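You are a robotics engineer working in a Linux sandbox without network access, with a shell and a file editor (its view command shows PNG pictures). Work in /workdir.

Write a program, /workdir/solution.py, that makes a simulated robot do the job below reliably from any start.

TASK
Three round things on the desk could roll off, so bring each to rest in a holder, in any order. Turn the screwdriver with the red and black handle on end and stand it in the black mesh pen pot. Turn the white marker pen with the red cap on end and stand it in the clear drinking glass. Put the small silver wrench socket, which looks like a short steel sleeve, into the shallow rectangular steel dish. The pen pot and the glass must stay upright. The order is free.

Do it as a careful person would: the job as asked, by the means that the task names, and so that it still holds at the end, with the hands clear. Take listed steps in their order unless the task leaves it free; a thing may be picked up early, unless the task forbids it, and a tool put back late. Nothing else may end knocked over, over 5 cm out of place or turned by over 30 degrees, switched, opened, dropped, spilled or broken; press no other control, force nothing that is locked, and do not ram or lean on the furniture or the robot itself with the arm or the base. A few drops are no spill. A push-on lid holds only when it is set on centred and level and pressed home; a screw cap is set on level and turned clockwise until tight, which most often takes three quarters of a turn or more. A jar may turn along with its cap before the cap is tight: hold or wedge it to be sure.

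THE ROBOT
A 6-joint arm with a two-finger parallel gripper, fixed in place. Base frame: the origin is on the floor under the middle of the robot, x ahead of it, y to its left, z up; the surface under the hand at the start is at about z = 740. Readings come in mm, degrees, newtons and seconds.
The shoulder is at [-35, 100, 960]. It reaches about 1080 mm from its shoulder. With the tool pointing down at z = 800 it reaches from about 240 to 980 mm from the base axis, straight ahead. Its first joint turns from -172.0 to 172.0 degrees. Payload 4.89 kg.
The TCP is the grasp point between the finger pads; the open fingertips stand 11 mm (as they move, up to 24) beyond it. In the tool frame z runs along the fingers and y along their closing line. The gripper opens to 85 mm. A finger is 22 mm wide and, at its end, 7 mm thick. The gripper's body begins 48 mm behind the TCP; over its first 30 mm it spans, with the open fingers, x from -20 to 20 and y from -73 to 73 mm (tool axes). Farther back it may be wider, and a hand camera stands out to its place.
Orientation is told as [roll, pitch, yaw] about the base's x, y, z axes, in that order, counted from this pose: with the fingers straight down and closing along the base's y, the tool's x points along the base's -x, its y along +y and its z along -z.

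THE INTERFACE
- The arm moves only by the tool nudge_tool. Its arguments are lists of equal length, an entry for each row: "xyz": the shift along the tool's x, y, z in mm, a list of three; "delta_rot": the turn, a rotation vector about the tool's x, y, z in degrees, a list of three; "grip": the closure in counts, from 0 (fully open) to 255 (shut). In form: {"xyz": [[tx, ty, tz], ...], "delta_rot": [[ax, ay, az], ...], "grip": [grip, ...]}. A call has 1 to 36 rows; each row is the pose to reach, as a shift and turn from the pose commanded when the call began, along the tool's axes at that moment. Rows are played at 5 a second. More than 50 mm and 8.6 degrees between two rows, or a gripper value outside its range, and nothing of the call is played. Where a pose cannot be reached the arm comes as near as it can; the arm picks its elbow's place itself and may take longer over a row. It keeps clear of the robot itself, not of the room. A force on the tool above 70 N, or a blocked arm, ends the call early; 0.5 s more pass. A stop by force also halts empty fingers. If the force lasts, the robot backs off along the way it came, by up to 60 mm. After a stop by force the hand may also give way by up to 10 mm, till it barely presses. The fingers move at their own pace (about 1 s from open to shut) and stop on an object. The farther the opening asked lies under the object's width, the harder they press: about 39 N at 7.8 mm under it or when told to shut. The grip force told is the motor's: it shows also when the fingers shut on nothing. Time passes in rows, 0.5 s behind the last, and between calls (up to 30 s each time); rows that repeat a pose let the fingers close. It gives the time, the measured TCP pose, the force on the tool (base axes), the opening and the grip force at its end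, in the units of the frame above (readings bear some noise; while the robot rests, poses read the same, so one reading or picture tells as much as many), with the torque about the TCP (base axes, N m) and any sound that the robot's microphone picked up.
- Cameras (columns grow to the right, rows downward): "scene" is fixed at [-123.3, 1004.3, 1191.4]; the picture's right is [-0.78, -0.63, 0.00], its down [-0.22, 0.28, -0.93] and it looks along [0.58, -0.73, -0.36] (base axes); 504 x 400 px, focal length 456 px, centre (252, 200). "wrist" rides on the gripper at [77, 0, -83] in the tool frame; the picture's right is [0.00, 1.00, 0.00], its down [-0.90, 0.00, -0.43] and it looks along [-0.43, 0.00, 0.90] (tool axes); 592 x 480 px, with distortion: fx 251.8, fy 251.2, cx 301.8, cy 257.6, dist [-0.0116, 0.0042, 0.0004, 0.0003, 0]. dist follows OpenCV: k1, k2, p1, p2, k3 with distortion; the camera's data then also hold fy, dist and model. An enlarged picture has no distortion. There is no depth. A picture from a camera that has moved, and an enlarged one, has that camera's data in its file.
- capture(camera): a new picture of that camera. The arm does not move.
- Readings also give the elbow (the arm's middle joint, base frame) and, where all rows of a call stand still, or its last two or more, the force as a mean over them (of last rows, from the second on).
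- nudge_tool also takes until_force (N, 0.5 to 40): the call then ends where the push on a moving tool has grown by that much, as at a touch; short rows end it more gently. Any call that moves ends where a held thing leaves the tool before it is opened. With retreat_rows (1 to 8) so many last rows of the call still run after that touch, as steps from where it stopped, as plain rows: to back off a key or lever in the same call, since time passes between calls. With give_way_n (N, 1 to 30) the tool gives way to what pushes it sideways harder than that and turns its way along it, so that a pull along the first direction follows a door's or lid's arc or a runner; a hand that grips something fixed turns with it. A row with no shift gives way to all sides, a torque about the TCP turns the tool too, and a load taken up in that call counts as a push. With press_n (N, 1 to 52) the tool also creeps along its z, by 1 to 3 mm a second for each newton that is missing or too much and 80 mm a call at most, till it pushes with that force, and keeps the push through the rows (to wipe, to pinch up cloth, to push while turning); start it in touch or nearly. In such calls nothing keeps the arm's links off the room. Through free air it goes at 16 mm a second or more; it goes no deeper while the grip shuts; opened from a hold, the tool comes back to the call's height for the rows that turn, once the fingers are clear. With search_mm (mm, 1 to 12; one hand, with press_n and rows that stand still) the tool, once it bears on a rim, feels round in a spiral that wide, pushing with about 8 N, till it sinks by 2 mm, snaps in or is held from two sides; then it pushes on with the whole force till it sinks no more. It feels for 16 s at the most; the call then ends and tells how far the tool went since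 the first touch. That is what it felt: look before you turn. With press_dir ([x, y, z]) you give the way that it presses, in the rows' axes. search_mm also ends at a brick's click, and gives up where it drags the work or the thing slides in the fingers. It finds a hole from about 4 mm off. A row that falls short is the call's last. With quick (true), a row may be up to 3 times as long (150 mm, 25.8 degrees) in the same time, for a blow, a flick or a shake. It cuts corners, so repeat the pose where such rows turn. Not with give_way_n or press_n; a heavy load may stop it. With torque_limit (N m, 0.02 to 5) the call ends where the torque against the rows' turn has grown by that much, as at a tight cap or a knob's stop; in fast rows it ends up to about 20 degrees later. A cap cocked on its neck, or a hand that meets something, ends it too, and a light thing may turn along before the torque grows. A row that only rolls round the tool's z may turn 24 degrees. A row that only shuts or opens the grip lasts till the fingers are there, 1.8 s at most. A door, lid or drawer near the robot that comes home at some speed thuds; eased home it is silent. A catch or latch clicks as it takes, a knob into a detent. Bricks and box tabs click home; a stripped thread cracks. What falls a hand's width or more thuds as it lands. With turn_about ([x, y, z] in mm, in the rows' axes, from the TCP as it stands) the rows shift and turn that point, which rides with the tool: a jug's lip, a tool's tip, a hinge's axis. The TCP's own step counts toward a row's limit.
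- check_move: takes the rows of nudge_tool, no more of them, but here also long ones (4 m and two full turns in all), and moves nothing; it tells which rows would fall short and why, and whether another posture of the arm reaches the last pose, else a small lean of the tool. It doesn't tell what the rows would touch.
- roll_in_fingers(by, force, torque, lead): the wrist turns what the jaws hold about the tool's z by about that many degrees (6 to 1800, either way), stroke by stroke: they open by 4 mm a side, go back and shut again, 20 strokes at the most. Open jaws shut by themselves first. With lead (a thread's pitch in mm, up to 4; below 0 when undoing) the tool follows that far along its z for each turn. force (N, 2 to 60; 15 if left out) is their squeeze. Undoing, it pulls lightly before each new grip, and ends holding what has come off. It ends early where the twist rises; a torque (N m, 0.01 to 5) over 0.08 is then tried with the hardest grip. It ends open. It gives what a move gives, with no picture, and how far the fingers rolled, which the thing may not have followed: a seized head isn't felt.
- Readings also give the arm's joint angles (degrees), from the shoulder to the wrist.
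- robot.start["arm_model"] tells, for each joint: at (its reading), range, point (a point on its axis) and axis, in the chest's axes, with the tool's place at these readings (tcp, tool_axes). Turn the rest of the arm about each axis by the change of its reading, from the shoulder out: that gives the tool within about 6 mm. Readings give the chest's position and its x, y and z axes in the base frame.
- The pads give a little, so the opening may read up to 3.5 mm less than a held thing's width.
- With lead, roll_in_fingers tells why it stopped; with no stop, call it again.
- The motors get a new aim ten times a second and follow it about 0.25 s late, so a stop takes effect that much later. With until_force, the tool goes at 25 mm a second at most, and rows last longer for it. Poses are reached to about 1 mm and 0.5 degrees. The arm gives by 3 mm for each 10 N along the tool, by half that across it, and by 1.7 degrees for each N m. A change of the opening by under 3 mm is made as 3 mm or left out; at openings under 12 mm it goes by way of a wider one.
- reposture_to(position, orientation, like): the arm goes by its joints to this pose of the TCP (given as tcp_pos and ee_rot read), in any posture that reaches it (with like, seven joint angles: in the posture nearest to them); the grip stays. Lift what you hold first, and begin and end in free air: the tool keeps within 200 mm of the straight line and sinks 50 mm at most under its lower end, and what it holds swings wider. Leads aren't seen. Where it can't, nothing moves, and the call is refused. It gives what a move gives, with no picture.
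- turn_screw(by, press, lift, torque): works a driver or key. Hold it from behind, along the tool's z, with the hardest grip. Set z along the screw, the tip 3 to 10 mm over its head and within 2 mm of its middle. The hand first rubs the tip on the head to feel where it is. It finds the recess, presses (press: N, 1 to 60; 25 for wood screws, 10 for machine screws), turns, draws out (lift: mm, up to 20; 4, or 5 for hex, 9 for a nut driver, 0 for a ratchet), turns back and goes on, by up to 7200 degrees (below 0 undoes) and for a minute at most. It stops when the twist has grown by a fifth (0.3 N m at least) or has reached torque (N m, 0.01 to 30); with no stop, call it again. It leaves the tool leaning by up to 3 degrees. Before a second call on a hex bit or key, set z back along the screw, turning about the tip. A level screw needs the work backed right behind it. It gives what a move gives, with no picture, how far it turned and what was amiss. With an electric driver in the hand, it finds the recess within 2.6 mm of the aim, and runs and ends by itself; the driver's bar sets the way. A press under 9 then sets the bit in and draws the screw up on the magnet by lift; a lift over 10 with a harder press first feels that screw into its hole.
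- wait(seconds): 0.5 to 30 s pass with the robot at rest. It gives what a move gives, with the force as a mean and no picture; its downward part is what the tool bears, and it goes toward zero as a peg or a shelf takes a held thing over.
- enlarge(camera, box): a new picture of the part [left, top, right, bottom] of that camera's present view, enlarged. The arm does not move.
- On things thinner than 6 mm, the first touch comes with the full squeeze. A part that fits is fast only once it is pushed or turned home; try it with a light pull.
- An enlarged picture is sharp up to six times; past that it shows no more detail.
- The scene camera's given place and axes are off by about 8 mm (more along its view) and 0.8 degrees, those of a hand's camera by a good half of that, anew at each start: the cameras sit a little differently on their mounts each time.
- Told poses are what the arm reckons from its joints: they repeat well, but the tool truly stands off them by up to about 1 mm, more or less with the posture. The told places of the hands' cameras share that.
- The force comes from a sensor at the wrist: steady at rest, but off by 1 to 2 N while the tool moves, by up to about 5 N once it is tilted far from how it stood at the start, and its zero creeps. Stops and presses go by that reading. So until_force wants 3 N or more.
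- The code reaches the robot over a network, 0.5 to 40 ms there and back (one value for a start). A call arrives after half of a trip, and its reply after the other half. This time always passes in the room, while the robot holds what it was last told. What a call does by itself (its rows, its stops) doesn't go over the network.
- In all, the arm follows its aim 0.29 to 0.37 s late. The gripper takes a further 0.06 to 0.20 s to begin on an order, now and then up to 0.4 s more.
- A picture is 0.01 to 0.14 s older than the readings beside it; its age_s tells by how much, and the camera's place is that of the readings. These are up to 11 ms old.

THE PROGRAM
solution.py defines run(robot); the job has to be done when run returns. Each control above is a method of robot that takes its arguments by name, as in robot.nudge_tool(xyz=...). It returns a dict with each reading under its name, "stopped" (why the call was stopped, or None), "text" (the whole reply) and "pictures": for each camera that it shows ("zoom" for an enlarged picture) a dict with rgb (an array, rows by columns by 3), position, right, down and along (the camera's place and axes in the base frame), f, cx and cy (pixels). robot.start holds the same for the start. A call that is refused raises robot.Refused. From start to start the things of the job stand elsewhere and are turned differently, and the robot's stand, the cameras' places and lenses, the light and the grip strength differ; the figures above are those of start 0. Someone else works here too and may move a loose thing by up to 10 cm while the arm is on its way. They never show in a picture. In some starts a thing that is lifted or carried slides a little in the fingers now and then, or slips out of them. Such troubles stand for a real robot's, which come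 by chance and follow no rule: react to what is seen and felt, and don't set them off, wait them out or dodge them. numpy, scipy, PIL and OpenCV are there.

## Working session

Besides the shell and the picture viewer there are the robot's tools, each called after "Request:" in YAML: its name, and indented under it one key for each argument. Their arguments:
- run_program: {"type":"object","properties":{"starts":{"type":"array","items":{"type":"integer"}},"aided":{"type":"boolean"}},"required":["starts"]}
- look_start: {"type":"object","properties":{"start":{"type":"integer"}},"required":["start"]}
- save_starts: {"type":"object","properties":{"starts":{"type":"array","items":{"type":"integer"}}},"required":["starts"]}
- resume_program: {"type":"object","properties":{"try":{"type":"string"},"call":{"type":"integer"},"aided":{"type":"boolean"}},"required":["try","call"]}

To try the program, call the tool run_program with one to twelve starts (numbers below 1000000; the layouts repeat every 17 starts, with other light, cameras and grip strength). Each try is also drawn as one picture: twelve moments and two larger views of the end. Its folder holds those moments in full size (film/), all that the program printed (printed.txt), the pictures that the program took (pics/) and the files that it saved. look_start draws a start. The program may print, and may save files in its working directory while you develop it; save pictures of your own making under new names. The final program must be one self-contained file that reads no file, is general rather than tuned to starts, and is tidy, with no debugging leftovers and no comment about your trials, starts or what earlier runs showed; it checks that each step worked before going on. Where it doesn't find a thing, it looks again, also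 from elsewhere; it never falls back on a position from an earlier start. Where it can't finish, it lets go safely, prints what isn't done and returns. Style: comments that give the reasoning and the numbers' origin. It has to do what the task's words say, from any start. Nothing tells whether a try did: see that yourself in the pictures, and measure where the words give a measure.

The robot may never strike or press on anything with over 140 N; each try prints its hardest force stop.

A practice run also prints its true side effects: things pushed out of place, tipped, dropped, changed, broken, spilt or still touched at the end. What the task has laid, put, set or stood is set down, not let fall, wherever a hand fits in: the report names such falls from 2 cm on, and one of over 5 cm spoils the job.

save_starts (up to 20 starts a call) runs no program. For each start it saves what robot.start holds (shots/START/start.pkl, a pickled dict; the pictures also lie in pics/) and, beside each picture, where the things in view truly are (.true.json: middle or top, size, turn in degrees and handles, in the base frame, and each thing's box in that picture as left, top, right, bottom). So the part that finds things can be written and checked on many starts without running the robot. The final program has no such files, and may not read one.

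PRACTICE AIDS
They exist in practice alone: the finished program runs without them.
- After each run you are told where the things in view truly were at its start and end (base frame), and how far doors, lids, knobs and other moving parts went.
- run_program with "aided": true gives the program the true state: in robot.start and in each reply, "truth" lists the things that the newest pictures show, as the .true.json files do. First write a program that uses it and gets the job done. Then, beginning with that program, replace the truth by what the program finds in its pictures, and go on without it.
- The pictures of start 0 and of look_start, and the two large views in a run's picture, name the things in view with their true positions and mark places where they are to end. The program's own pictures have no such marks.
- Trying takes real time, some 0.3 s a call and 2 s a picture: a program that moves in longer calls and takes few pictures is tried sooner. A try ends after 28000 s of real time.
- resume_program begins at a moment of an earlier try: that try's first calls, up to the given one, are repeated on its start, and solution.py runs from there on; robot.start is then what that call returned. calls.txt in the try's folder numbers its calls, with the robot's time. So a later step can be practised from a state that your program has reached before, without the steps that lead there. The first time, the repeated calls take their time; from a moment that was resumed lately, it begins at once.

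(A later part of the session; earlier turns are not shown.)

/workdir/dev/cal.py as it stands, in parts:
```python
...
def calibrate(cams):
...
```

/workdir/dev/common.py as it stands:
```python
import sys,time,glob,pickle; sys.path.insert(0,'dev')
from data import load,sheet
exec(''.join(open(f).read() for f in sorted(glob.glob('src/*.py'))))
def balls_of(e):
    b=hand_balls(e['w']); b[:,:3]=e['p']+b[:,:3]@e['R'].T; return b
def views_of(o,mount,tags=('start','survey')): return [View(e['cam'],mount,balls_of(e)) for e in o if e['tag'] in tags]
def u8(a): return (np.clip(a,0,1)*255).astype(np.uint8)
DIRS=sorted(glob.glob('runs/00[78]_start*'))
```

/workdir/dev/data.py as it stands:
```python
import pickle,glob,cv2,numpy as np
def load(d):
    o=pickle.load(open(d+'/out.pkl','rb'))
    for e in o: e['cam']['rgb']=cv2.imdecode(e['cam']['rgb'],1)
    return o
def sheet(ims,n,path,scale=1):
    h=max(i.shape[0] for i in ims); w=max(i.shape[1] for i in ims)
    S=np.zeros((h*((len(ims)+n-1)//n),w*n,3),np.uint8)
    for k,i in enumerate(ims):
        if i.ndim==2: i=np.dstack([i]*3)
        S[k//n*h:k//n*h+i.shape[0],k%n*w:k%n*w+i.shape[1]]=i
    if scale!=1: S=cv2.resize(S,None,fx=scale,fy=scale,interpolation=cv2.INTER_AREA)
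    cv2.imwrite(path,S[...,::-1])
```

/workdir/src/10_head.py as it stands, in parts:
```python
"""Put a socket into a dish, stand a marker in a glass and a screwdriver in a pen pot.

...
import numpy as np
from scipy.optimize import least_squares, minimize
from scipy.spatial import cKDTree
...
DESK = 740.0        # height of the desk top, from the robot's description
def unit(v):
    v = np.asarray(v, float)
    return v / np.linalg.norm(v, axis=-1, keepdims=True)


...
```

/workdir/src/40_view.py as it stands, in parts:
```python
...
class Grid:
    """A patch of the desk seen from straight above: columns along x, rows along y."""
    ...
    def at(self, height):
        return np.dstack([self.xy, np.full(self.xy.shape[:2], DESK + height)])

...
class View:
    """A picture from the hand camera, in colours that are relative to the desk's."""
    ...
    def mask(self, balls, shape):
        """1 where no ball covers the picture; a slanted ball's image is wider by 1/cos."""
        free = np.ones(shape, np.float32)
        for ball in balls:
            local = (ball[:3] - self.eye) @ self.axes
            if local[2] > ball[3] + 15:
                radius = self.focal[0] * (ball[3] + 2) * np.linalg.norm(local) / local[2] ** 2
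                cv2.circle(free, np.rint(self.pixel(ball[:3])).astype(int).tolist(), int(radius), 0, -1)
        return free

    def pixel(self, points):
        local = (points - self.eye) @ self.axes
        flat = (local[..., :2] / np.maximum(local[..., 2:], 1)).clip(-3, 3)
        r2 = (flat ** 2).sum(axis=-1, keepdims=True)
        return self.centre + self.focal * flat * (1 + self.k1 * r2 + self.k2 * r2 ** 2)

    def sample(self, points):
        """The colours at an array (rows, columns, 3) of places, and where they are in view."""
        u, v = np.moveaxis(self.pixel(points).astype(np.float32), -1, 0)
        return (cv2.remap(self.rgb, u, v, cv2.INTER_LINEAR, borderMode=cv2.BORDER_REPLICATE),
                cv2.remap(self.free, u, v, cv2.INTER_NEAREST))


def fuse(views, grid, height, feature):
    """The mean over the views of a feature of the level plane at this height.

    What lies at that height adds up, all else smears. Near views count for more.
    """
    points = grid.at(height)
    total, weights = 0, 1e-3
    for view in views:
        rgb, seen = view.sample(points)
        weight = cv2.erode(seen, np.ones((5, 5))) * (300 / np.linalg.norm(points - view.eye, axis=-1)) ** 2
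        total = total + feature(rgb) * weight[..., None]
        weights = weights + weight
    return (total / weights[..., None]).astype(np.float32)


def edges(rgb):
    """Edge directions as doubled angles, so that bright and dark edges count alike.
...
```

View /workdir/pics/s.png

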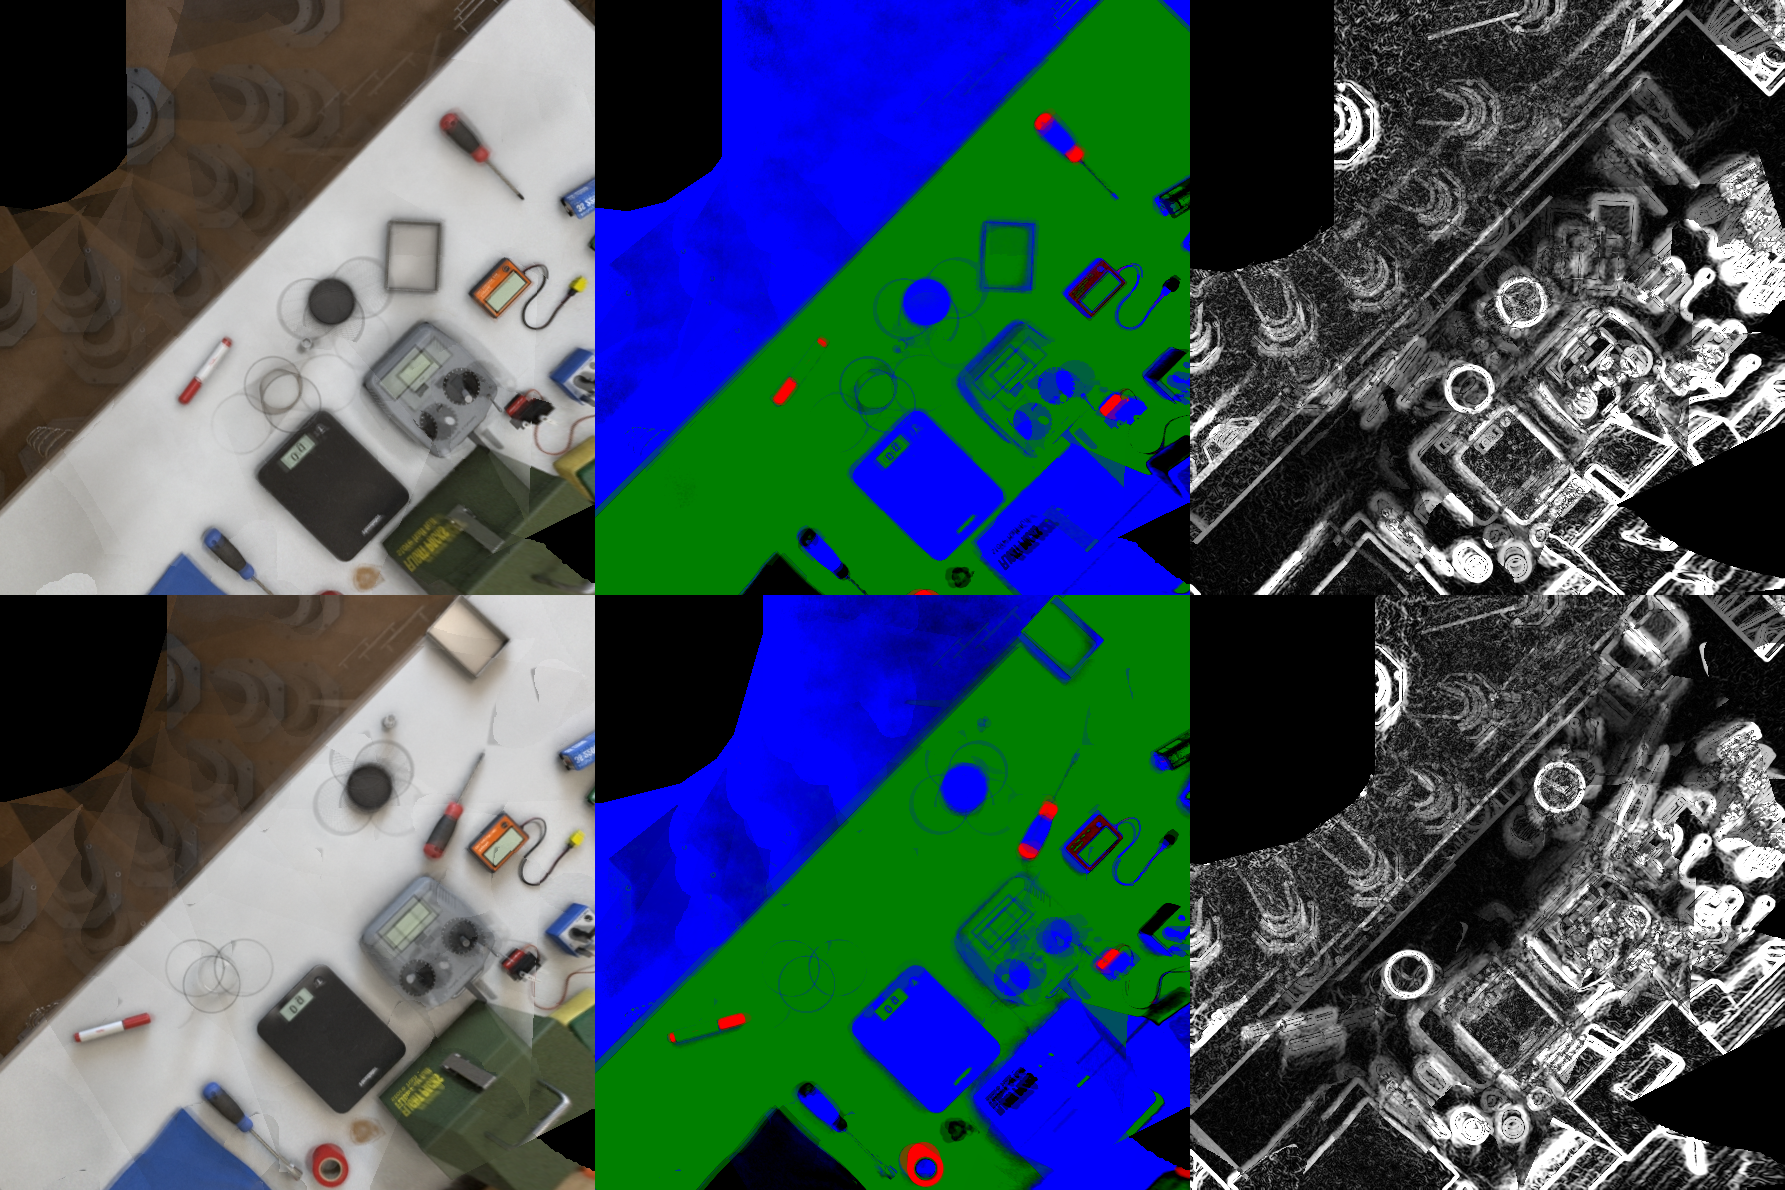

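```bash
cd /workdir; python3 - <<'E'
s=open('src/40_view.py').read()
s=s[:s.index('def fuse(')].replace('(ball[3] + 2)','(ball[3] + 4)')
s+='''def calibrate(views):
    """The camera's shift and turn from its told place, from pictures taken as told.

    Two rays to one spot must meet, and do so only for the true mount. The spots are
    matched in top views, where they look alike from every side.
    """
    sift, spots = cv2.SIFT_create(1500, contrastThreshold=0.015, enable_precise_upscale=True), []
    for view in views:
        along = view.axes[:, 2]
        grid = Grid(view.eye + along * (DESK - view.eye[2]) / along[2], 400, 1.0)
        rgb, seen = view.sample(grid.at(15))
        grey = (np.sqrt(rgb.mean(axis=-1) / 1.3).clip(0, 1) * 255).astype(np.uint8)
        keys, looks = sift.detectAndCompute(grey, cv2.erode(seen, np.ones((15, 15))).astype(np.uint8))
        places = np.array([[*(grid.corner + key.pt), DESK + 15] for key in keys])
        spots.append((places, looks))
    pairs = []
    for i, (here, looks) in enumerate(spots):
        for j, (there, others) in enumerate(spots[:i]):
            if min(len(here), len(there)) < 2:
                continue
            near = (np.linalg.norm(here[:, None] - there, axis=-1) < 50).astype(np.uint8)
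            for found in cv2.BFMatcher().knnMatch(looks, others, k=2, mask=near):
                if len(found) == 2 and found[0].distance < min(250, 0.7 * found[1].distance):
                    pairs.append((i, j, here[found[0].queryIdx], there[found[0].trainIdx]))
    if len(pairs) < 40:
        return None
    first, second, here, there = map(np.array, zip(*pairs))
    eyes, axes = np.array([v.eye for v in views]), np.array([v.axes for v in views])
    rays = [np.einsum("nji,nj->ni", axes[k], unit(p - eyes[k])) for k, p in ((first, here), (second, there))]

    def misses(mount, scale):
        eye = eyes + axes @ mount[:3]
        turned = axes @ Rotation.from_rotvec(mount[3:], degrees=True).as_matrix()
        a, b = (np.einsum("nij,nj->ni", turned[k], ray) for k, ray in zip((first, second), rays))
        gap = ((eye[second] - eye[first]) * unit(np.cross(a, b))).sum(axis=1) / scale
        # False matches get little say; the told place is good to about 4 mm and 0.4 degrees.
        return np.r_[np.sign(gap) * np.sqrt(np.log1p(gap ** 2)) * scale, mount[:3] / 4, mount[3:] / 0.4]

    mount = np.zeros(6)
    for scale in (6, 2, 0.7):
        mount = least_squares(misses, mount, args=(scale,), x_scale=[1, 1, 1, 0.1, 0.1, 0.1]).x
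    return mount


'''
open('src/40_view.py','w').write(s)
E
cat > src/50_shapes.py <<'E'
# ---------------------------------------------------------------- finding things

def ramp(value, nothing, full):
    return ((value - nothing) / (full - nothing)).clip(0, 1)


def red(rgb, step=None):
    """Pure red only: the brown floor and orange things have more green than blue."""
    r, g, b = np.moveaxis(rgb, -1, 0)
    return ramp((r - g - np.abs(g - b)) / (r + 0.08), 0.12, 0.32)


def black(rgb, step=None):
    return ramp(rgb.max(axis=-1), 0.65, 0.45) * (1 - red(rgb))


def pale(rgb, step=None):
    return ramp(rgb.min(axis=-1), 0.35, 0.55)


def not_red(rgb, step=None):
    return 1 - red(rgb)


def not_black(rgb, step=None):
    return 1 - black(rgb)


def grey(rgb, step=None):
    """Without colour, as steel is."""
    return ramp(np.ptp(rgb, axis=-1) / (rgb.max(axis=-1) + 0.2), 0.35, 0.2)


def slope(rgb):
    """The relative change of brightness from cell to cell, as complex numbers."""
    gy, gx = np.gradient(cv2.GaussianBlur(np.log(rgb.mean(axis=-1) + 0.2), (0, 0), 0.8))
    return gx + 1j * gy


def edge(rgb, step=None):
    """Edges by their doubled angle, so that bright and dark ones count alike.

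    Each is scaled by the strongest nearby, or by the grain (1.5 % a cell), so the light doesn't matter.
    """
    doubled = slope(rgb) ** 2
    return doubled / (cv2.dilate(np.abs(doubled), np.ones((3, 3))) + 0.015 ** 2)


def plain(rgb, step=None):
    """Bare desk: pale, without colour and without edges."""
    return pale(rgb) * grey(rgb) * ramp(np.abs(slope(rgb)), 0.04, 0.015)


def spot(rgb, step):
    """Darker than its surroundings, and under 30 mm across."""
    light = cv2.GaussianBlur(rgb.mean(axis=-1), (0, 0), 1.5 / step)
    size = int(15 / step) * 2 + 1
    around = cv2.morphologyEx(light, cv2.MORPH_CLOSE, np.ones((size, size)))
    return ramp(1 - light / (around + 0.01), 0.04, 0.35) * grey(rgb)


def fuse(views, grid, feature, height):
    """The mean over the views of a feature of the level plane at this height.

    What lies at that height adds up, all else smears. Near views count for more.
    """
    points = grid.at(height)
    total, weights = 0, 1e-3
    for view in views:
        rgb, seen = view.sample(points)
        weight = cv2.erode(seen, np.ones((5, 5))) * 300 ** 2 / ((points - view.eye) ** 2).sum(axis=-1)
        total, weights = total + feature(rgb, grid.step) * weight, weights + weight
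    return (total / weights).astype(np.complex64 if feature is edge else np.float32)


@dataclass
class Part:
    """Places on a thing (x + iy about its middle) where a feature shows, and an edge's normals."""
    feature: object
    height: float
    points: np.ndarray
    normals: object = 1

    def read(self, values, spin):
        if self.feature is edge:
            return (values * np.conj(self.normals * spin) ** 2).real
        return values


def patch(feature, height, start, end, width):
    u, v = np.meshgrid(np.linspace(start, end, 13)[1::2], np.linspace(-width / 2, width / 2, 9)[1::2])
    return Part(feature, height, (u + 1j * v).ravel())


def arc(feature, height, radius, start=0, end=360, count=16):
    normals = np.exp(1j * np.radians(np.linspace(start, end, count, endpoint=False)))
    return Part(feature, height, radius * normals, normals)


def side(feature, height, start, end):
    return Part(feature, height, np.linspace(start, end, 25)[1::2], 1j * (end - start) / abs(end - start))


def sides(feature, height, length, width):
    corners = [complex(length * a, width * b) / 2 for a, b in ((1, 1), (-1, 1), (-1, -1), (1, -1))]
    return [side(feature, height, corners[k - 1], corners[k]) for k in range(4)]


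def flanks(feature, height, start, end, offset):
    return [side(feature, height, start + 1j * y, end + 1j * y) for y in (-offset, offset)]


def rim(height, radius):
    return [arc(edge, height, radius, start, start + 120) for start in (0, 120, 240)]


@dataclass
class Shape:
    """How a thing looks from above. A match needs all parts: their geometric mean is its score."""
    parts: list
    yaws: range
    radius: float
    enough: float


@dataclass
class Sighting:
    place: np.ndarray       # the thing's middle, at the desk's height
    yaw: float
    score: float


# Sizes were measured in enlarged pictures. A yaw points to the marker's cap and to the
# screwdriver's tip. The colours of a round body show about half a radius over its axis.
SHAPES = {
    "marker": Shape([patch(red, 13, 21, 67.5, 17), patch(red, 13, -67.5, -59, 16), patch(pale, 13, -57, 17, 12),
                     *flanks(not_red, 13, 21, 67, 17)], range(0, 360, 4), 68, 0.6),
    "screwdriver": Shape([patch(red, 21, -102, -87, 26), patch(black, 21, -87, -23, 28), patch(red, 21, -23, 2, 24),
                          patch(not_red, 21, 4, 30, 24), *flanks(not_red, 21, -102, 0, 25)],
                         range(0, 360, 4), 102, 0.6),
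    "pot": Shape([*rim(97, 38.5), arc(black, 4, 27), arc(black, 4, 12)], range(1), 40, 0.45),
    "glass": Shape([*rim(91, 38), arc(not_black, 4, 22)], range(1), 40, 0.4),
    "dish": Shape([*sides(edge, 19, 118, 88), patch(grey, 10, -55, 55, 80), patch(not_black, 10, -35, 35, 50)],
                  range(0, 180, 4), 75, 0.4),
    "socket": Shape([*rim(28, 7.5), arc(spot, 28, 4), arc(plain, 14, 26, count=24)], range(1), 25, 0.3),
}


def match(shape, views, grid, allowed=None, count=1):
    """The best places of a shape within the grid, best first."""
    maps = {}
    for part in shape.parts:
        key = part.feature, part.height
        if key not in maps:
            maps[key] = fuse(views, grid, *key)
    scores, yaws = coarse_scores(shape, maps, grid)
    if allowed is not None:
        scores *= allowed(grid.xy)
    found = []
    for _ in range(count):
        best = np.unravel_index(scores.argmax(), scores.shape)
        found.append(refine(shape, maps, grid, grid.xy[best], yaws[best]))
        scores[np.linalg.norm(grid.xy - grid.xy[best], axis=-1) < 25] = 0
    return sorted(found, key=lambda sighting: -sighting.score)


def coarse_scores(shape, maps, grid):
    """The shape's best score and yaw at every cell, tried about every 2.5 mm."""
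    size, stride = len(grid.xy), max(1, round(2.5 / grid.step))
    border = int(max(np.abs(part.points).max() for part in shape.parts) / grid.step) + 2
    padded = {key: np.pad(image, border) for key, image in maps.items()}
    scores, yaws = np.zeros((size, size), np.float32), np.zeros((size, size))
    for yaw in shape.yaws:
        spin, product = np.exp(1j * np.radians(yaw)), 1
        for part in shape.parts:
            image, total = padded[part.feature, part.height], 0
            for point, weight in zip(part.points * spin / grid.step, part.weights(spin)):
                row, column = border + round(point.imag), border + round(point.real)
                total = total + weight * image[row:row + size:stride, column:column + size:stride]
            product = product * total.real.clip(1e-3)
        score = product ** (1 / len(shape.parts))
        better = score > scores[::stride, ::stride]
        scores[::stride, ::stride][better], yaws[::stride, ::stride][better] = score[better], yaw
    return scores, yaws


def refine(shape, maps, grid, xy, yaw):
    smooth = {key: gaussian_filter(image, 1.0 / grid.step) for key, image in maps.items()}

    def score(x):
        spin, product = np.exp(1j * np.radians(x[2] if len(shape.yaws) > 1 else 0)), 1
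        for part in shape.parts:
            cells = (part.points * spin + complex(*(x[:2] - grid.corner))) / grid.step
            values = map_coordinates(smooth[part.feature, part.height], [cells.imag, cells.real], order=1)
            product *= max(1e-3, (values @ part.weights(spin)).real)
        return product ** (1 / len(shape.parts))

    start = np.r_[xy, yaw]
    best = minimize(lambda x: -score(x), start, method="Nelder-Mead",
                    options={"initial_simplex": np.vstack([start, start + 2 * np.eye(3)]), "xatol": 0.1})
    return Sighting(np.r_[best.x[:2], DESK], best.x[2], -best.fun)


E
python3 - <<'E'
s=open('/workdir/src/50_shapes.py').read()
a=s.index('    def read(self'); b=s.index('def patch(')
s=s[:a]+'''    def weights(self, spin):
        """What to multiply the feature's values by to get their mean, with the thing turned by spin."""
        even = np.full(len(self.points), 1 / len(self.points), np.float32)
        return (even * np.conj(self.normals * spin) ** 2).astype(np.complex64) if self.feature is edge else even


'''+s[b:]
open('/workdir/src/50_shapes.py','w').write(s)
s=open('/workdir/src/10_head.py').read()
s=s.replace('from scipy.optimize','from scipy.ndimage import gaussian_filter, map_coordinates\nfrom scipy.optimize')
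open('/workdir/src/10_head.py','w').write(s)
E
cat >> dev/common.py <<'E'
NAMES={'marker':'marker pen','screwdriver':'cross screwdriver','pot':'pen pot','glass':'tumbler','dish':'steel parts dish','socket':'socket'}
def truth_upto(o,k): return {t['name']:t for e in o[:k+1] for t in e['truth']}
E
cat > dev/e_near.py <<'E'
exec(open('dev/common.py').read())
C=pickle.load(open('dev/cal.pkl','rb')); C2={}; E={n:[] for n in NAMES}
for d in DIRS:
    o=load(d); t=time.time(); m=calibrate(views_of(o,np.zeros(6))); C2[d]=m; line=f'{d[-2:]} {np.round(m,1)} {time.time()-t:.0f}s'
    for n,N in NAMES.items():
        k=[i for i,e in enumerate(o) if e['tag']=='zoom '+N][0]; T=truth_upto(o,k)[N]; r=[]
        for mm in (C[d],m):
            w=View(o[k-1]['cam'],mm,balls_of(o[k])); v=View(o[k]['cam'],mm,balls_of(o[k]),w.white)
            s=match(SHAPES[n],[v],Grid(np.add(T['centre'],[5,3,0]),SHAPES[n].radius+25,.5 if n=='socket' else 1))[0]
            r.append(np.linalg.norm(s.place[:2]-T['centre'][:2]))
        E[n].append(r); line+=f' | {n[:3]} {r[1]:.1f} {s.score:.2f}'
    print(line)
print({n:np.round(np.median(v,0),1).tolist() for n,v in E.items()})
pickle.dump(C2,open('dev/cal2.pkl','wb'))
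E
time python3 dev/e_near.py
```

```text
17 [6.7 1.4 3.4 0.2 0.1 0.2] 3s | mar 2.3 0.97 | scr 1.8 0.96 | pot 0.5 0.52 | gla 1.3 0.54 | dis 18.9 0.55 | soc 1.8 0.55
18 [ 0.5  6.8  1.1  0.7 -0.1 -0.2] 2s | mar 1.3 0.99 | scr 2.3 0.97 | pot 1.2 0.56 | gla 2.7 0.57 | dis 11.7 0.58 | soc 1.4 0.52
19 [-3.   1.2  4.1  0.1 -0.1 -0.4] 3s | mar 0.8 0.96 | scr 4.1 0.95 | pot 2.9 0.50 | gla 1.4 0.58 | dis 2.8 0.52 | soc 0.4 0.52
20 [  2.   -0.2 -12.7  -0.1  -0.2  -0. ] 2s | mar 1.7 0.97 | scr 5.0 0.91 | pot 2.2 0.49 | gla 3.9 0.47 | dis 7.2 0.52 | soc 4.6 0.52
21 [-3.8 -0.2 -0.8  0.4  0.1  0.2] 3s | mar 2.0 0.97 | scr 4.0 0.95 | pot 1.1 0.58 | gla 1.1 0.60 | dis 3.5 0.41 | soc 1.5 0.58
22 [  3.1   2.9 -12.1  -0.1  -0.2   0.3] 3s | mar 1.9 0.99 | scr 4.1 0.92 | pot 0.7 0.50 | gla 0.7 0.57 | dis 17.7 0.54 | soc 1.1 0.51
23 [ 2.9  1.9 -3.6 -0.1 -0.1  0.2] 2s | mar 0.7 0.97 | scr 0.9 0.95 | pot 1.8 0.60 | gla 2.1 0.53 | dis 13.9 0.57 | soc 1.4 0.53
24 [ 3.   5.7  1.2 -0.3 -0.1  0. ] 2s | mar 2.2 0.96 | scr 2.0 0.96 | pot 3.4 0.50 | gla 4.8 0.42 | dis 20.0 0.59 | soc 3.3 0.48
25 [-2.   0.  -1.4  0.1 -0.3 -0.7] 3s | mar 0.8 0.98 | scr 3.5 0.97 | pot 5.8 0.44 | gla 2.8 0.54 | dis 15.9 0.62 | soc 2.2 0.52
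26 [ 3.3 -2.3  1.4  0.2  0.1 -0.2] 3s | mar 3.3 0.96 | scr 3.7 0.97 | pot 4.8 0.54 | gla 2.5 0.53 | dis 15.5 0.65 | soc 2.7 0.55
27 [-3.5 -0.9 -4.4  0.3 -0.4 -0.6] 2s | mar 3.2 0.96 | scr 3.1 0.93 | pot 1.8 0.54 | gla 1.9 0.59 | dis 2.6 0.54 | soc 1.5 0.46
28 [ 4.1  6.3  1.7  0.2 -0.1  0. ] 3s | mar 0.9 0.97 | scr 5.3 0.95 | pot 1.2 0.60 | gla 1.6 0.59 | dis 10.0 0.51 | soc 1.5 0.56
29 [-3.8 -2.7 -8.4  0.2  0.3  0.1] 3s | mar 3.2 0.96 | scr 1.7 0.91 | pot 1.5 0.55 | gla 1.0 0.55 | dis 10.0 0.50 | soc 0.8 0.55
30 [ 2.7  0.2 -0.   0.2 -0.3  0.2] 3s | mar 2.3 0.94 | scr 1.5 0.97 | pot 4.0 0.51 | gla 5.0 0.50 | dis 17.1 0.60 | soc 2.1 0.56
31 [ 4.1  9.  -2.3 -0.1 -0.4  0.1] 3s | mar 3.2 0.98 | scr 2.0 0.94 | pot 5.4 0.56 | gla 0.9 0.49 | dis 1.4 0.53 | soc 1.8 0.53
32 [ 1.3  4.8 -2.5  0.   0.2 -0.4] 3s | mar 3.1 0.99 | scr 3.5 0.95 | pot 3.5 0.59 | gla 0.4 0.58 | dis 13.4 0.51 | soc 2.4 0.56
33 [ -4.4  -4.2 -11.9  -0.5  -0.    0.1] 3s | mar 4.1 0.96 | scr 2.8 0.94 | pot 4.1 0.58 | gla 0.3 0.57 | dis 14.8 0.45 | soc 2.1 0.51
{'marker': [2.4, 2.2], 'screwdriver': [3.4, 3.1], 'pot': [3.0, 2.2], 'glass': [2.4, 1.6], 'dish': [11.0, 13.4], 'socket': [2.1, 1.8]}
real	1m2.782s
user	1m3.465s
sys	0m5.089s
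```

```bash
cd /workdir; cat > dev/v5.py <<'E'
exec(open('dev/common.py').read())
C=pickle.load(open('dev/cal2.pkl','rb')); ims=[]
for d in (DIRS[1],DIRS[5],DIRS[8],DIRS[13]):
    o=load(d); S=[e for e in o if e['tag']=='survey']
    st=np.array([e['cam']['rgb'] for e in S]); e=S[0]; print([x['w'] for x in S][:4], [np.round(x['R'].T@(x['cam']['position']-x['p']),1).tolist() for x in S[:3]])
    v=View(e['cam'],C[d],[])
    for sg in (-1,1):
        g=e['w']/2
        P=np.array([[11,g,-26],[11,g,11],[-11,g,11],[-11,g,-26],[11,g,-26],[11,g+7,-26],[11,g+7,11],[11,g,11]])*[1,sg,1]
        uv=v.pixel(e['p']+P@e['R'].T); c=(uv[1]+[-45,-20]).astype(int)
        im=cv2.resize(st.max(0)[c[1]:c[1]+80,c[0]:c[0]+90],None,fx=4,fy=4,interpolation=cv2.INTER_CUBIC)
        cv2.polylines(im,[((uv-c+.5)*4).astype(np.int32)],False,(0,255,0),1); ims.append(im)
sheet(ims,4,'pics/s.png')
E
python3 dev/v5.py
```

```text
[85.3, 85.3, 85.3, 85.3] [[76.6, 1.2, -82.6], [76.4, 1.0, -82.6], [75.8, 0.8, -82.8]]
[85.2, 85.2, 85.2, 85.2] [[75.3, -0.4, -81.2], [75.1, -0.9, -81.2], [75.4, -1.0, -81.4]]
[85.2, 85.2, 85.2, 85.2] [[76.6, 0.4, -82.6], [76.2, 0.6, -83.1], [76.0, 0.5, -82.9]]
[85.2, 85.2, 85.2, 85.2] [[77.6, -0.6, -82.8], [77.7, -0.1, -82.7], [77.9, 0.2, -82.9]]
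```

View /workdir/pics/s.png

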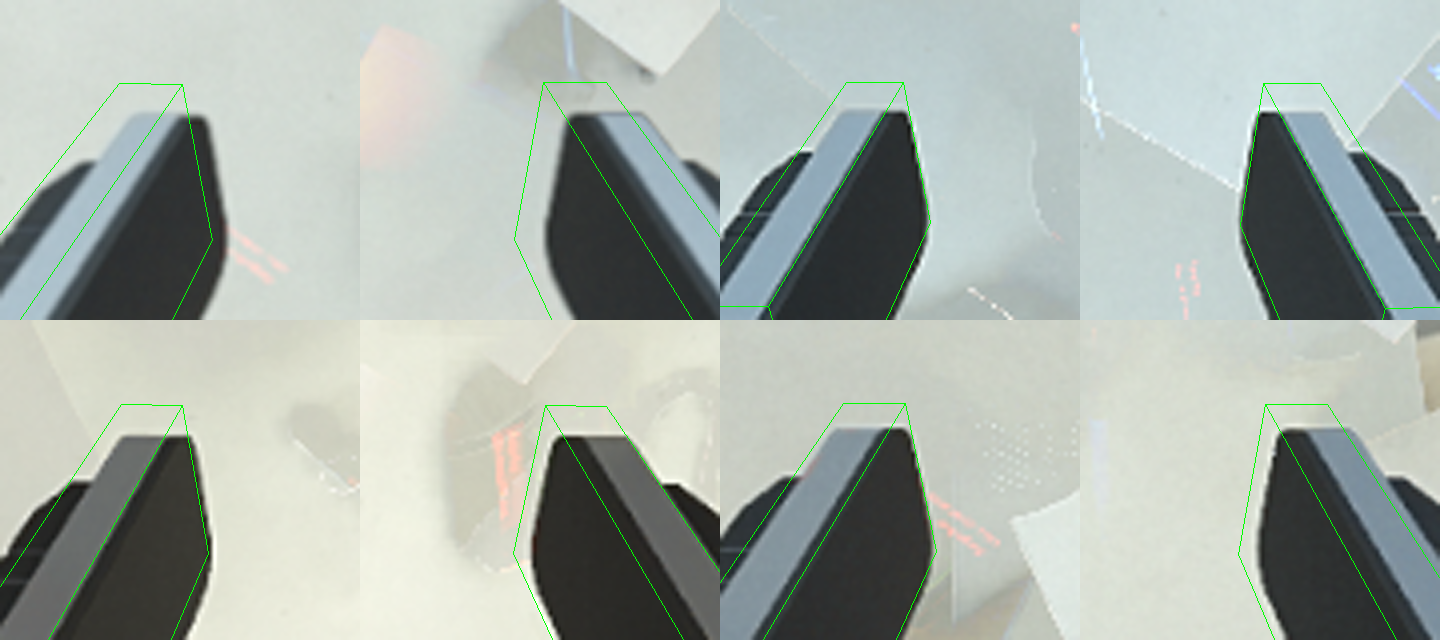

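```bash
cd /workdir && ls -la . dev src && cat src/10_head.py src/30_hand.py src/40_view.py
```

```text
.:
total 48
drwxr-xr-x  8 agent agent 4096 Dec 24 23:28 .
drwxr-xr-x 22 root  root  4096 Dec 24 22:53 ..
drwxr-xr-x  2 agent agent 4096 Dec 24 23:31 dev
drwxr-xr-x  2 agent agent 4096 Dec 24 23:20 pics
drwxr-xr-x 27 agent agent 4096 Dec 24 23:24 runs
drwxr-xr-x 19 agent agent 4096 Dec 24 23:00 shots
-rw-r--r--  1 agent agent 4622 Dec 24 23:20 solution.py
drwxr-xr-x  2 agent agent 4096 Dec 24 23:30 src
drwxr-xr-x  3 agent agent 4096 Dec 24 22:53 start0
-rw-r--r--  1 agent agent 1209 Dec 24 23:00 summ.py

dev:
total 72
drwxr-xr-x 2 agent agent 4096 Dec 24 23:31 .
drwxr-xr-x 8 agent agent 4096 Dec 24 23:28 ..
-rw-r--r-- 1 agent agent 3035 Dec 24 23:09 base.py
-rw-r--r-- 1 agent agent 1771 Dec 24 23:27 cal.pkl
-rw-r--r-- 1 agent agent 2552 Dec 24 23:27 cal.py
-rw-r--r-- 1 agent agent 1771 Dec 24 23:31 cal2.pkl
-rw-r--r-- 1 agent agent 4622 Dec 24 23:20 collect.py
-rw-r--r-- 1 agent agent  678 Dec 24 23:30 common.py
-rw-r--r-- 1 agent agent  573 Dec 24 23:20 data.py
-rw-r--r-- 1 agent agent  880 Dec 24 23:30 e_near.py
-rw-r--r-- 1 agent agent 5580 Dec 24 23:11 exp1.py
-rw-r--r-- 1 agent agent 1203 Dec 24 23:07 v1.py
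-rw-r--r-- 1 agent agent  834 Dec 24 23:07 v2.py
-rw-r--r-- 1 agent agent  625 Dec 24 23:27 v3.py
-rw-r--r-- 1 agent agent  467 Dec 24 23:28 v4.py
-rw-r--r-- 1 agent agent  833 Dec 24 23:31 v5.py

src:
total 32
drwxr-xr-x 2 agent agent 4096 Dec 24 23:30 .
drwxr-xr-x 8 agent agent 4096 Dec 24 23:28 ..
-rw-r--r-- 1 agent agent 1701 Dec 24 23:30 10_head.py
-rw-r--r-- 1 agent agent 1354 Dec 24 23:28 30_hand.py
-rw-r--r-- 1 agent agent 5560 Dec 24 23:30 40_view.py
-rw-r--r-- 1 agent agent 8187 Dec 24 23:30 50_shapes.py
"""Put a socket into a dish, stand a marker in a glass and a screwdriver in a pen pot.

The hand camera sweeps the desk; the sweep also tells how the camera sits on its
mount. Each thing is looked at afresh just before it is gripped, each holder just
before it is used, and the result after every release. Hand poses are chosen for
reach and for room, against a model of the hand and a map of the desk.
Units are mm, degrees and newtons; places are in the base frame unless told otherwise.
"""
from dataclasses import dataclass

import cv2
import numpy as np
from scipy.ndimage import gaussian_filter, map_coordinates
from scipy.optimize import least_squares, minimize
from scipy.spatial import cKDTree
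from scipy.spatial.transform import Rotation

UP = np.array([0.0, 0.0, 1.0])
DESK = 740.0        # height of the desk top, from the robot's description


def unit(v):
    v = np.asarray(v, float)
    return v / np.linalg.norm(v, axis=-1, keepdims=True)


def turn(axis, degrees):
    return Rotation.from_rotvec(unit(axis) * degrees, degrees=True).as_matrix()


def heading(degrees):
    """The level unit vector at this angle from the base's x."""
    return np.array([np.cos(np.radians(degrees)), np.sin(np.radians(degrees)), 0.0])


def slant(toward, degrees):
    """Straight down, tipped by so many degrees toward a level direction."""
    return toward * np.sin(np.radians(degrees)) - UP * np.cos(np.radians(degrees))


def angle(a, b):
    return np.degrees(np.arccos(np.clip(unit(a) @ unit(b), -1, 1)))


def axes_of(x, z):
    """The frame with this z, and with its x as near to the given one as can be."""
    y = unit(np.cross(z, x))
    return np.column_stack([np.cross(y, z), y, z])


# ---------------------------------------------------------------- the hand's shape

def fingertip(opening):
    """How far the fingertips stand beyond the TCP: they swing forward as they shut."""
    return np.interp(opening, [0, 32, 48, 65, 85], [24, 23.5, 21, 17.5, 11])


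def hand_balls(opening):
    """The hand as balls (x, y, z, radius) in the tool frame, the eight fingertip balls first.

    The sizes are the description's, filled in from enlarged pictures of the hand.
    """
    gap, tip = opening / 2, fingertip(opening)
    knuckle = np.array([gap + 24, tip - 46])
    crank = np.array([54 + 0.11 * opening, -62 - 0.3 * opening])
    root, pivot = np.array([gap + 9, tip - 44]), np.array([13.0, -85.0])
    both = (-1, 1)
    balls = [(5 * a, b * (gap + 6), tip - back, 6.5) for back in (6.5, 15, 24, 33) for a in both for b in both]
    for t in np.linspace(0, 1, 5):
        for (y, z), x, r in ((knuckle + t * (crank - knuckle), 5, 10), (root + t * (pivot - root), 12, 9)):
            balls += [(a * x, b * y, z, r) for a in both for b in both]
    balls += [(0, b * 18, -68, 21) for b in both] + [(0, b * 40, -88, 14) for b in both]
    balls += [(0, 0, z, 39) for z in range(-115, -220, -25)]
    balls += [(-42, 0, -101, 23), (55, 0, -115, 14), (80, 0, -100, 27)]     # rear lug, bracket, camera
    return np.array(balls, float)


# ---------------------------------------------------------------- pictures

class Grid:
    """A patch of the desk seen from straight above: columns along x, rows along y."""

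    def __init__(self, centre, half, step):
        self.step = step
        self.corner = np.asarray(centre[:2], float) - half
        span = np.arange(0, 2 * half + step / 2, step)
        self.xy = np.dstack(np.meshgrid(span, span)) + self.corner

    def at(self, height):
        return np.dstack([self.xy, np.full(self.xy.shape[:2], DESK + height)])

    def cell(self, xy):
        """The (row, column) under a place."""
        index = np.rint((np.asarray(xy)[..., :2] - self.corner) / self.step).astype(int)
        return tuple(np.moveaxis(index.clip(0, len(self.xy) - 1), -1, 0)[::-1])


class View:
    """A picture from the hand camera, in colours that are relative to the desk's."""

    def __init__(self, picture, mount, hidden, white=None):
        """mount: the camera's shift and turn from its told place; hidden: balls in the way."""
        self.picture, self.hidden = picture, hidden
        told = np.column_stack([picture["right"], picture["down"], picture["along"]])
        self.eye = picture["position"] + told @ mount[:3]
        self.axes = told @ Rotation.from_rotvec(mount[3:], degrees=True).as_matrix()
        self.focal = np.array([picture["f"], picture.get("fy", picture["f"])])
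        self.centre = np.array([picture["cx"], picture["cy"]])
        self.k1, self.k2 = picture.get("dist", (0, 0))[:2]      # the other terms are under 0.2 px
        rgb = picture["rgb"].astype(np.float32)
        self.free = self.mask(hidden, rgb.shape[:2])
        if white is None:
            # The desk is the brightest large surface in view.
            pixels = rgb[::4, ::4].reshape(-1, 3)
            light = pixels.min(axis=1)
            white = np.median(pixels[light >= 0.85 * np.percentile(light, 95)], axis=0)
        self.white = white
        self.rgb = rgb / np.maximum(white, 1)

    def mask(self, balls, shape):
        """1 where no ball covers the picture; a slanted ball's image is wider by 1/cos."""
        free = np.ones(shape, np.float32)
        for ball in balls:
            local = (ball[:3] - self.eye) @ self.axes
            if local[2] > ball[3] + 15:
                radius = self.focal[0] * (ball[3] + 4) * np.linalg.norm(local) / local[2] ** 2
                cv2.circle(free, np.rint(self.pixel(ball[:3])).astype(int).tolist(), int(radius), 0, -1)
        return free

    def pixel(self, points):
        local = (points - self.eye) @ self.axes
        flat = (local[..., :2] / np.maximum(local[..., 2:], 1)).clip(-3, 3)
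        r2 = (flat ** 2).sum(axis=-1, keepdims=True)
        return self.centre + self.focal * flat * (1 + self.k1 * r2 + self.k2 * r2 ** 2)

    def sample(self, points):
        """The colours at an array (rows, columns, 3) of places, and where they are in view."""
        u, v = np.moveaxis(self.pixel(points).astype(np.float32), -1, 0)
        return (cv2.remap(self.rgb, u, v, cv2.INTER_LINEAR, borderMode=cv2.BORDER_REPLICATE),
                cv2.remap(self.free, u, v, cv2.INTER_NEAREST))


def calibrate(views):
    """The camera's shift and turn from its told place, from pictures taken as told.

    Two rays to one spot must meet, and do so only for the true mount. The spots are
    matched in top views, where they look alike from every side.
    """
    sift, spots = cv2.SIFT_create(1500, contrastThreshold=0.015, enable_precise_upscale=True), []
    for view in views:
        along = view.axes[:, 2]
        grid = Grid(view.eye + along * (DESK - view.eye[2]) / along[2], 400, 1.0)
        rgb, seen = view.sample(grid.at(15))
        grey = (np.sqrt(rgb.mean(axis=-1) / 1.3).clip(0, 1) * 255).astype(np.uint8)
        keys, looks = sift.detectAndCompute(grey, cv2.erode(seen, np.ones((15, 15))).astype(np.uint8))
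        places = np.array([[*(grid.corner + key.pt), DESK + 15] for key in keys])
        spots.append((places, looks))
    pairs = []
    for i, (here, looks) in enumerate(spots):
        for j, (there, others) in enumerate(spots[:i]):
            if min(len(here), len(there)) < 2:
                continue
            near = (np.linalg.norm(here[:, None] - there, axis=-1) < 50).astype(np.uint8)
            for found in cv2.BFMatcher().knnMatch(looks, others, k=2, mask=near):
                if len(found) == 2 and found[0].distance < min(250, 0.7 * found[1].distance):
                    pairs.append((i, j, here[found[0].queryIdx], there[found[0].trainIdx]))
    if len(pairs) < 40:
        return None
    first, second, here, there = map(np.array, zip(*pairs))
    eyes, axes = np.array([v.eye for v in views]), np.array([v.axes for v in views])
    rays = [np.einsum("nji,nj->ni", axes[k], unit(p - eyes[k])) for k, p in ((first, here), (second, there))]

    def misses(mount, scale):
        eye = eyes + axes @ mount[:3]
        turned = axes @ Rotation.from_rotvec(mount[3:], degrees=True).as_matrix()
        a, b = (np.einsum("nij,nj->ni", turned[k], ray) for k, ray in zip((first, second), rays))
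        gap = ((eye[second] - eye[first]) * unit(np.cross(a, b))).sum(axis=1) / scale
        # False matches get little say; the told place is good to about 4 mm and 0.4 degrees.
        return np.r_[np.sign(gap) * np.sqrt(np.log1p(gap ** 2)) * scale, mount[:3] / 4, mount[3:] / 0.4]

    mount = np.zeros(6)
    for scale in (6, 2, 0.7):
        mount = least_squares(misses, mount, args=(scale,), x_scale=[1, 1, 1, 0.1, 0.1, 0.1]).x
    return mount
```

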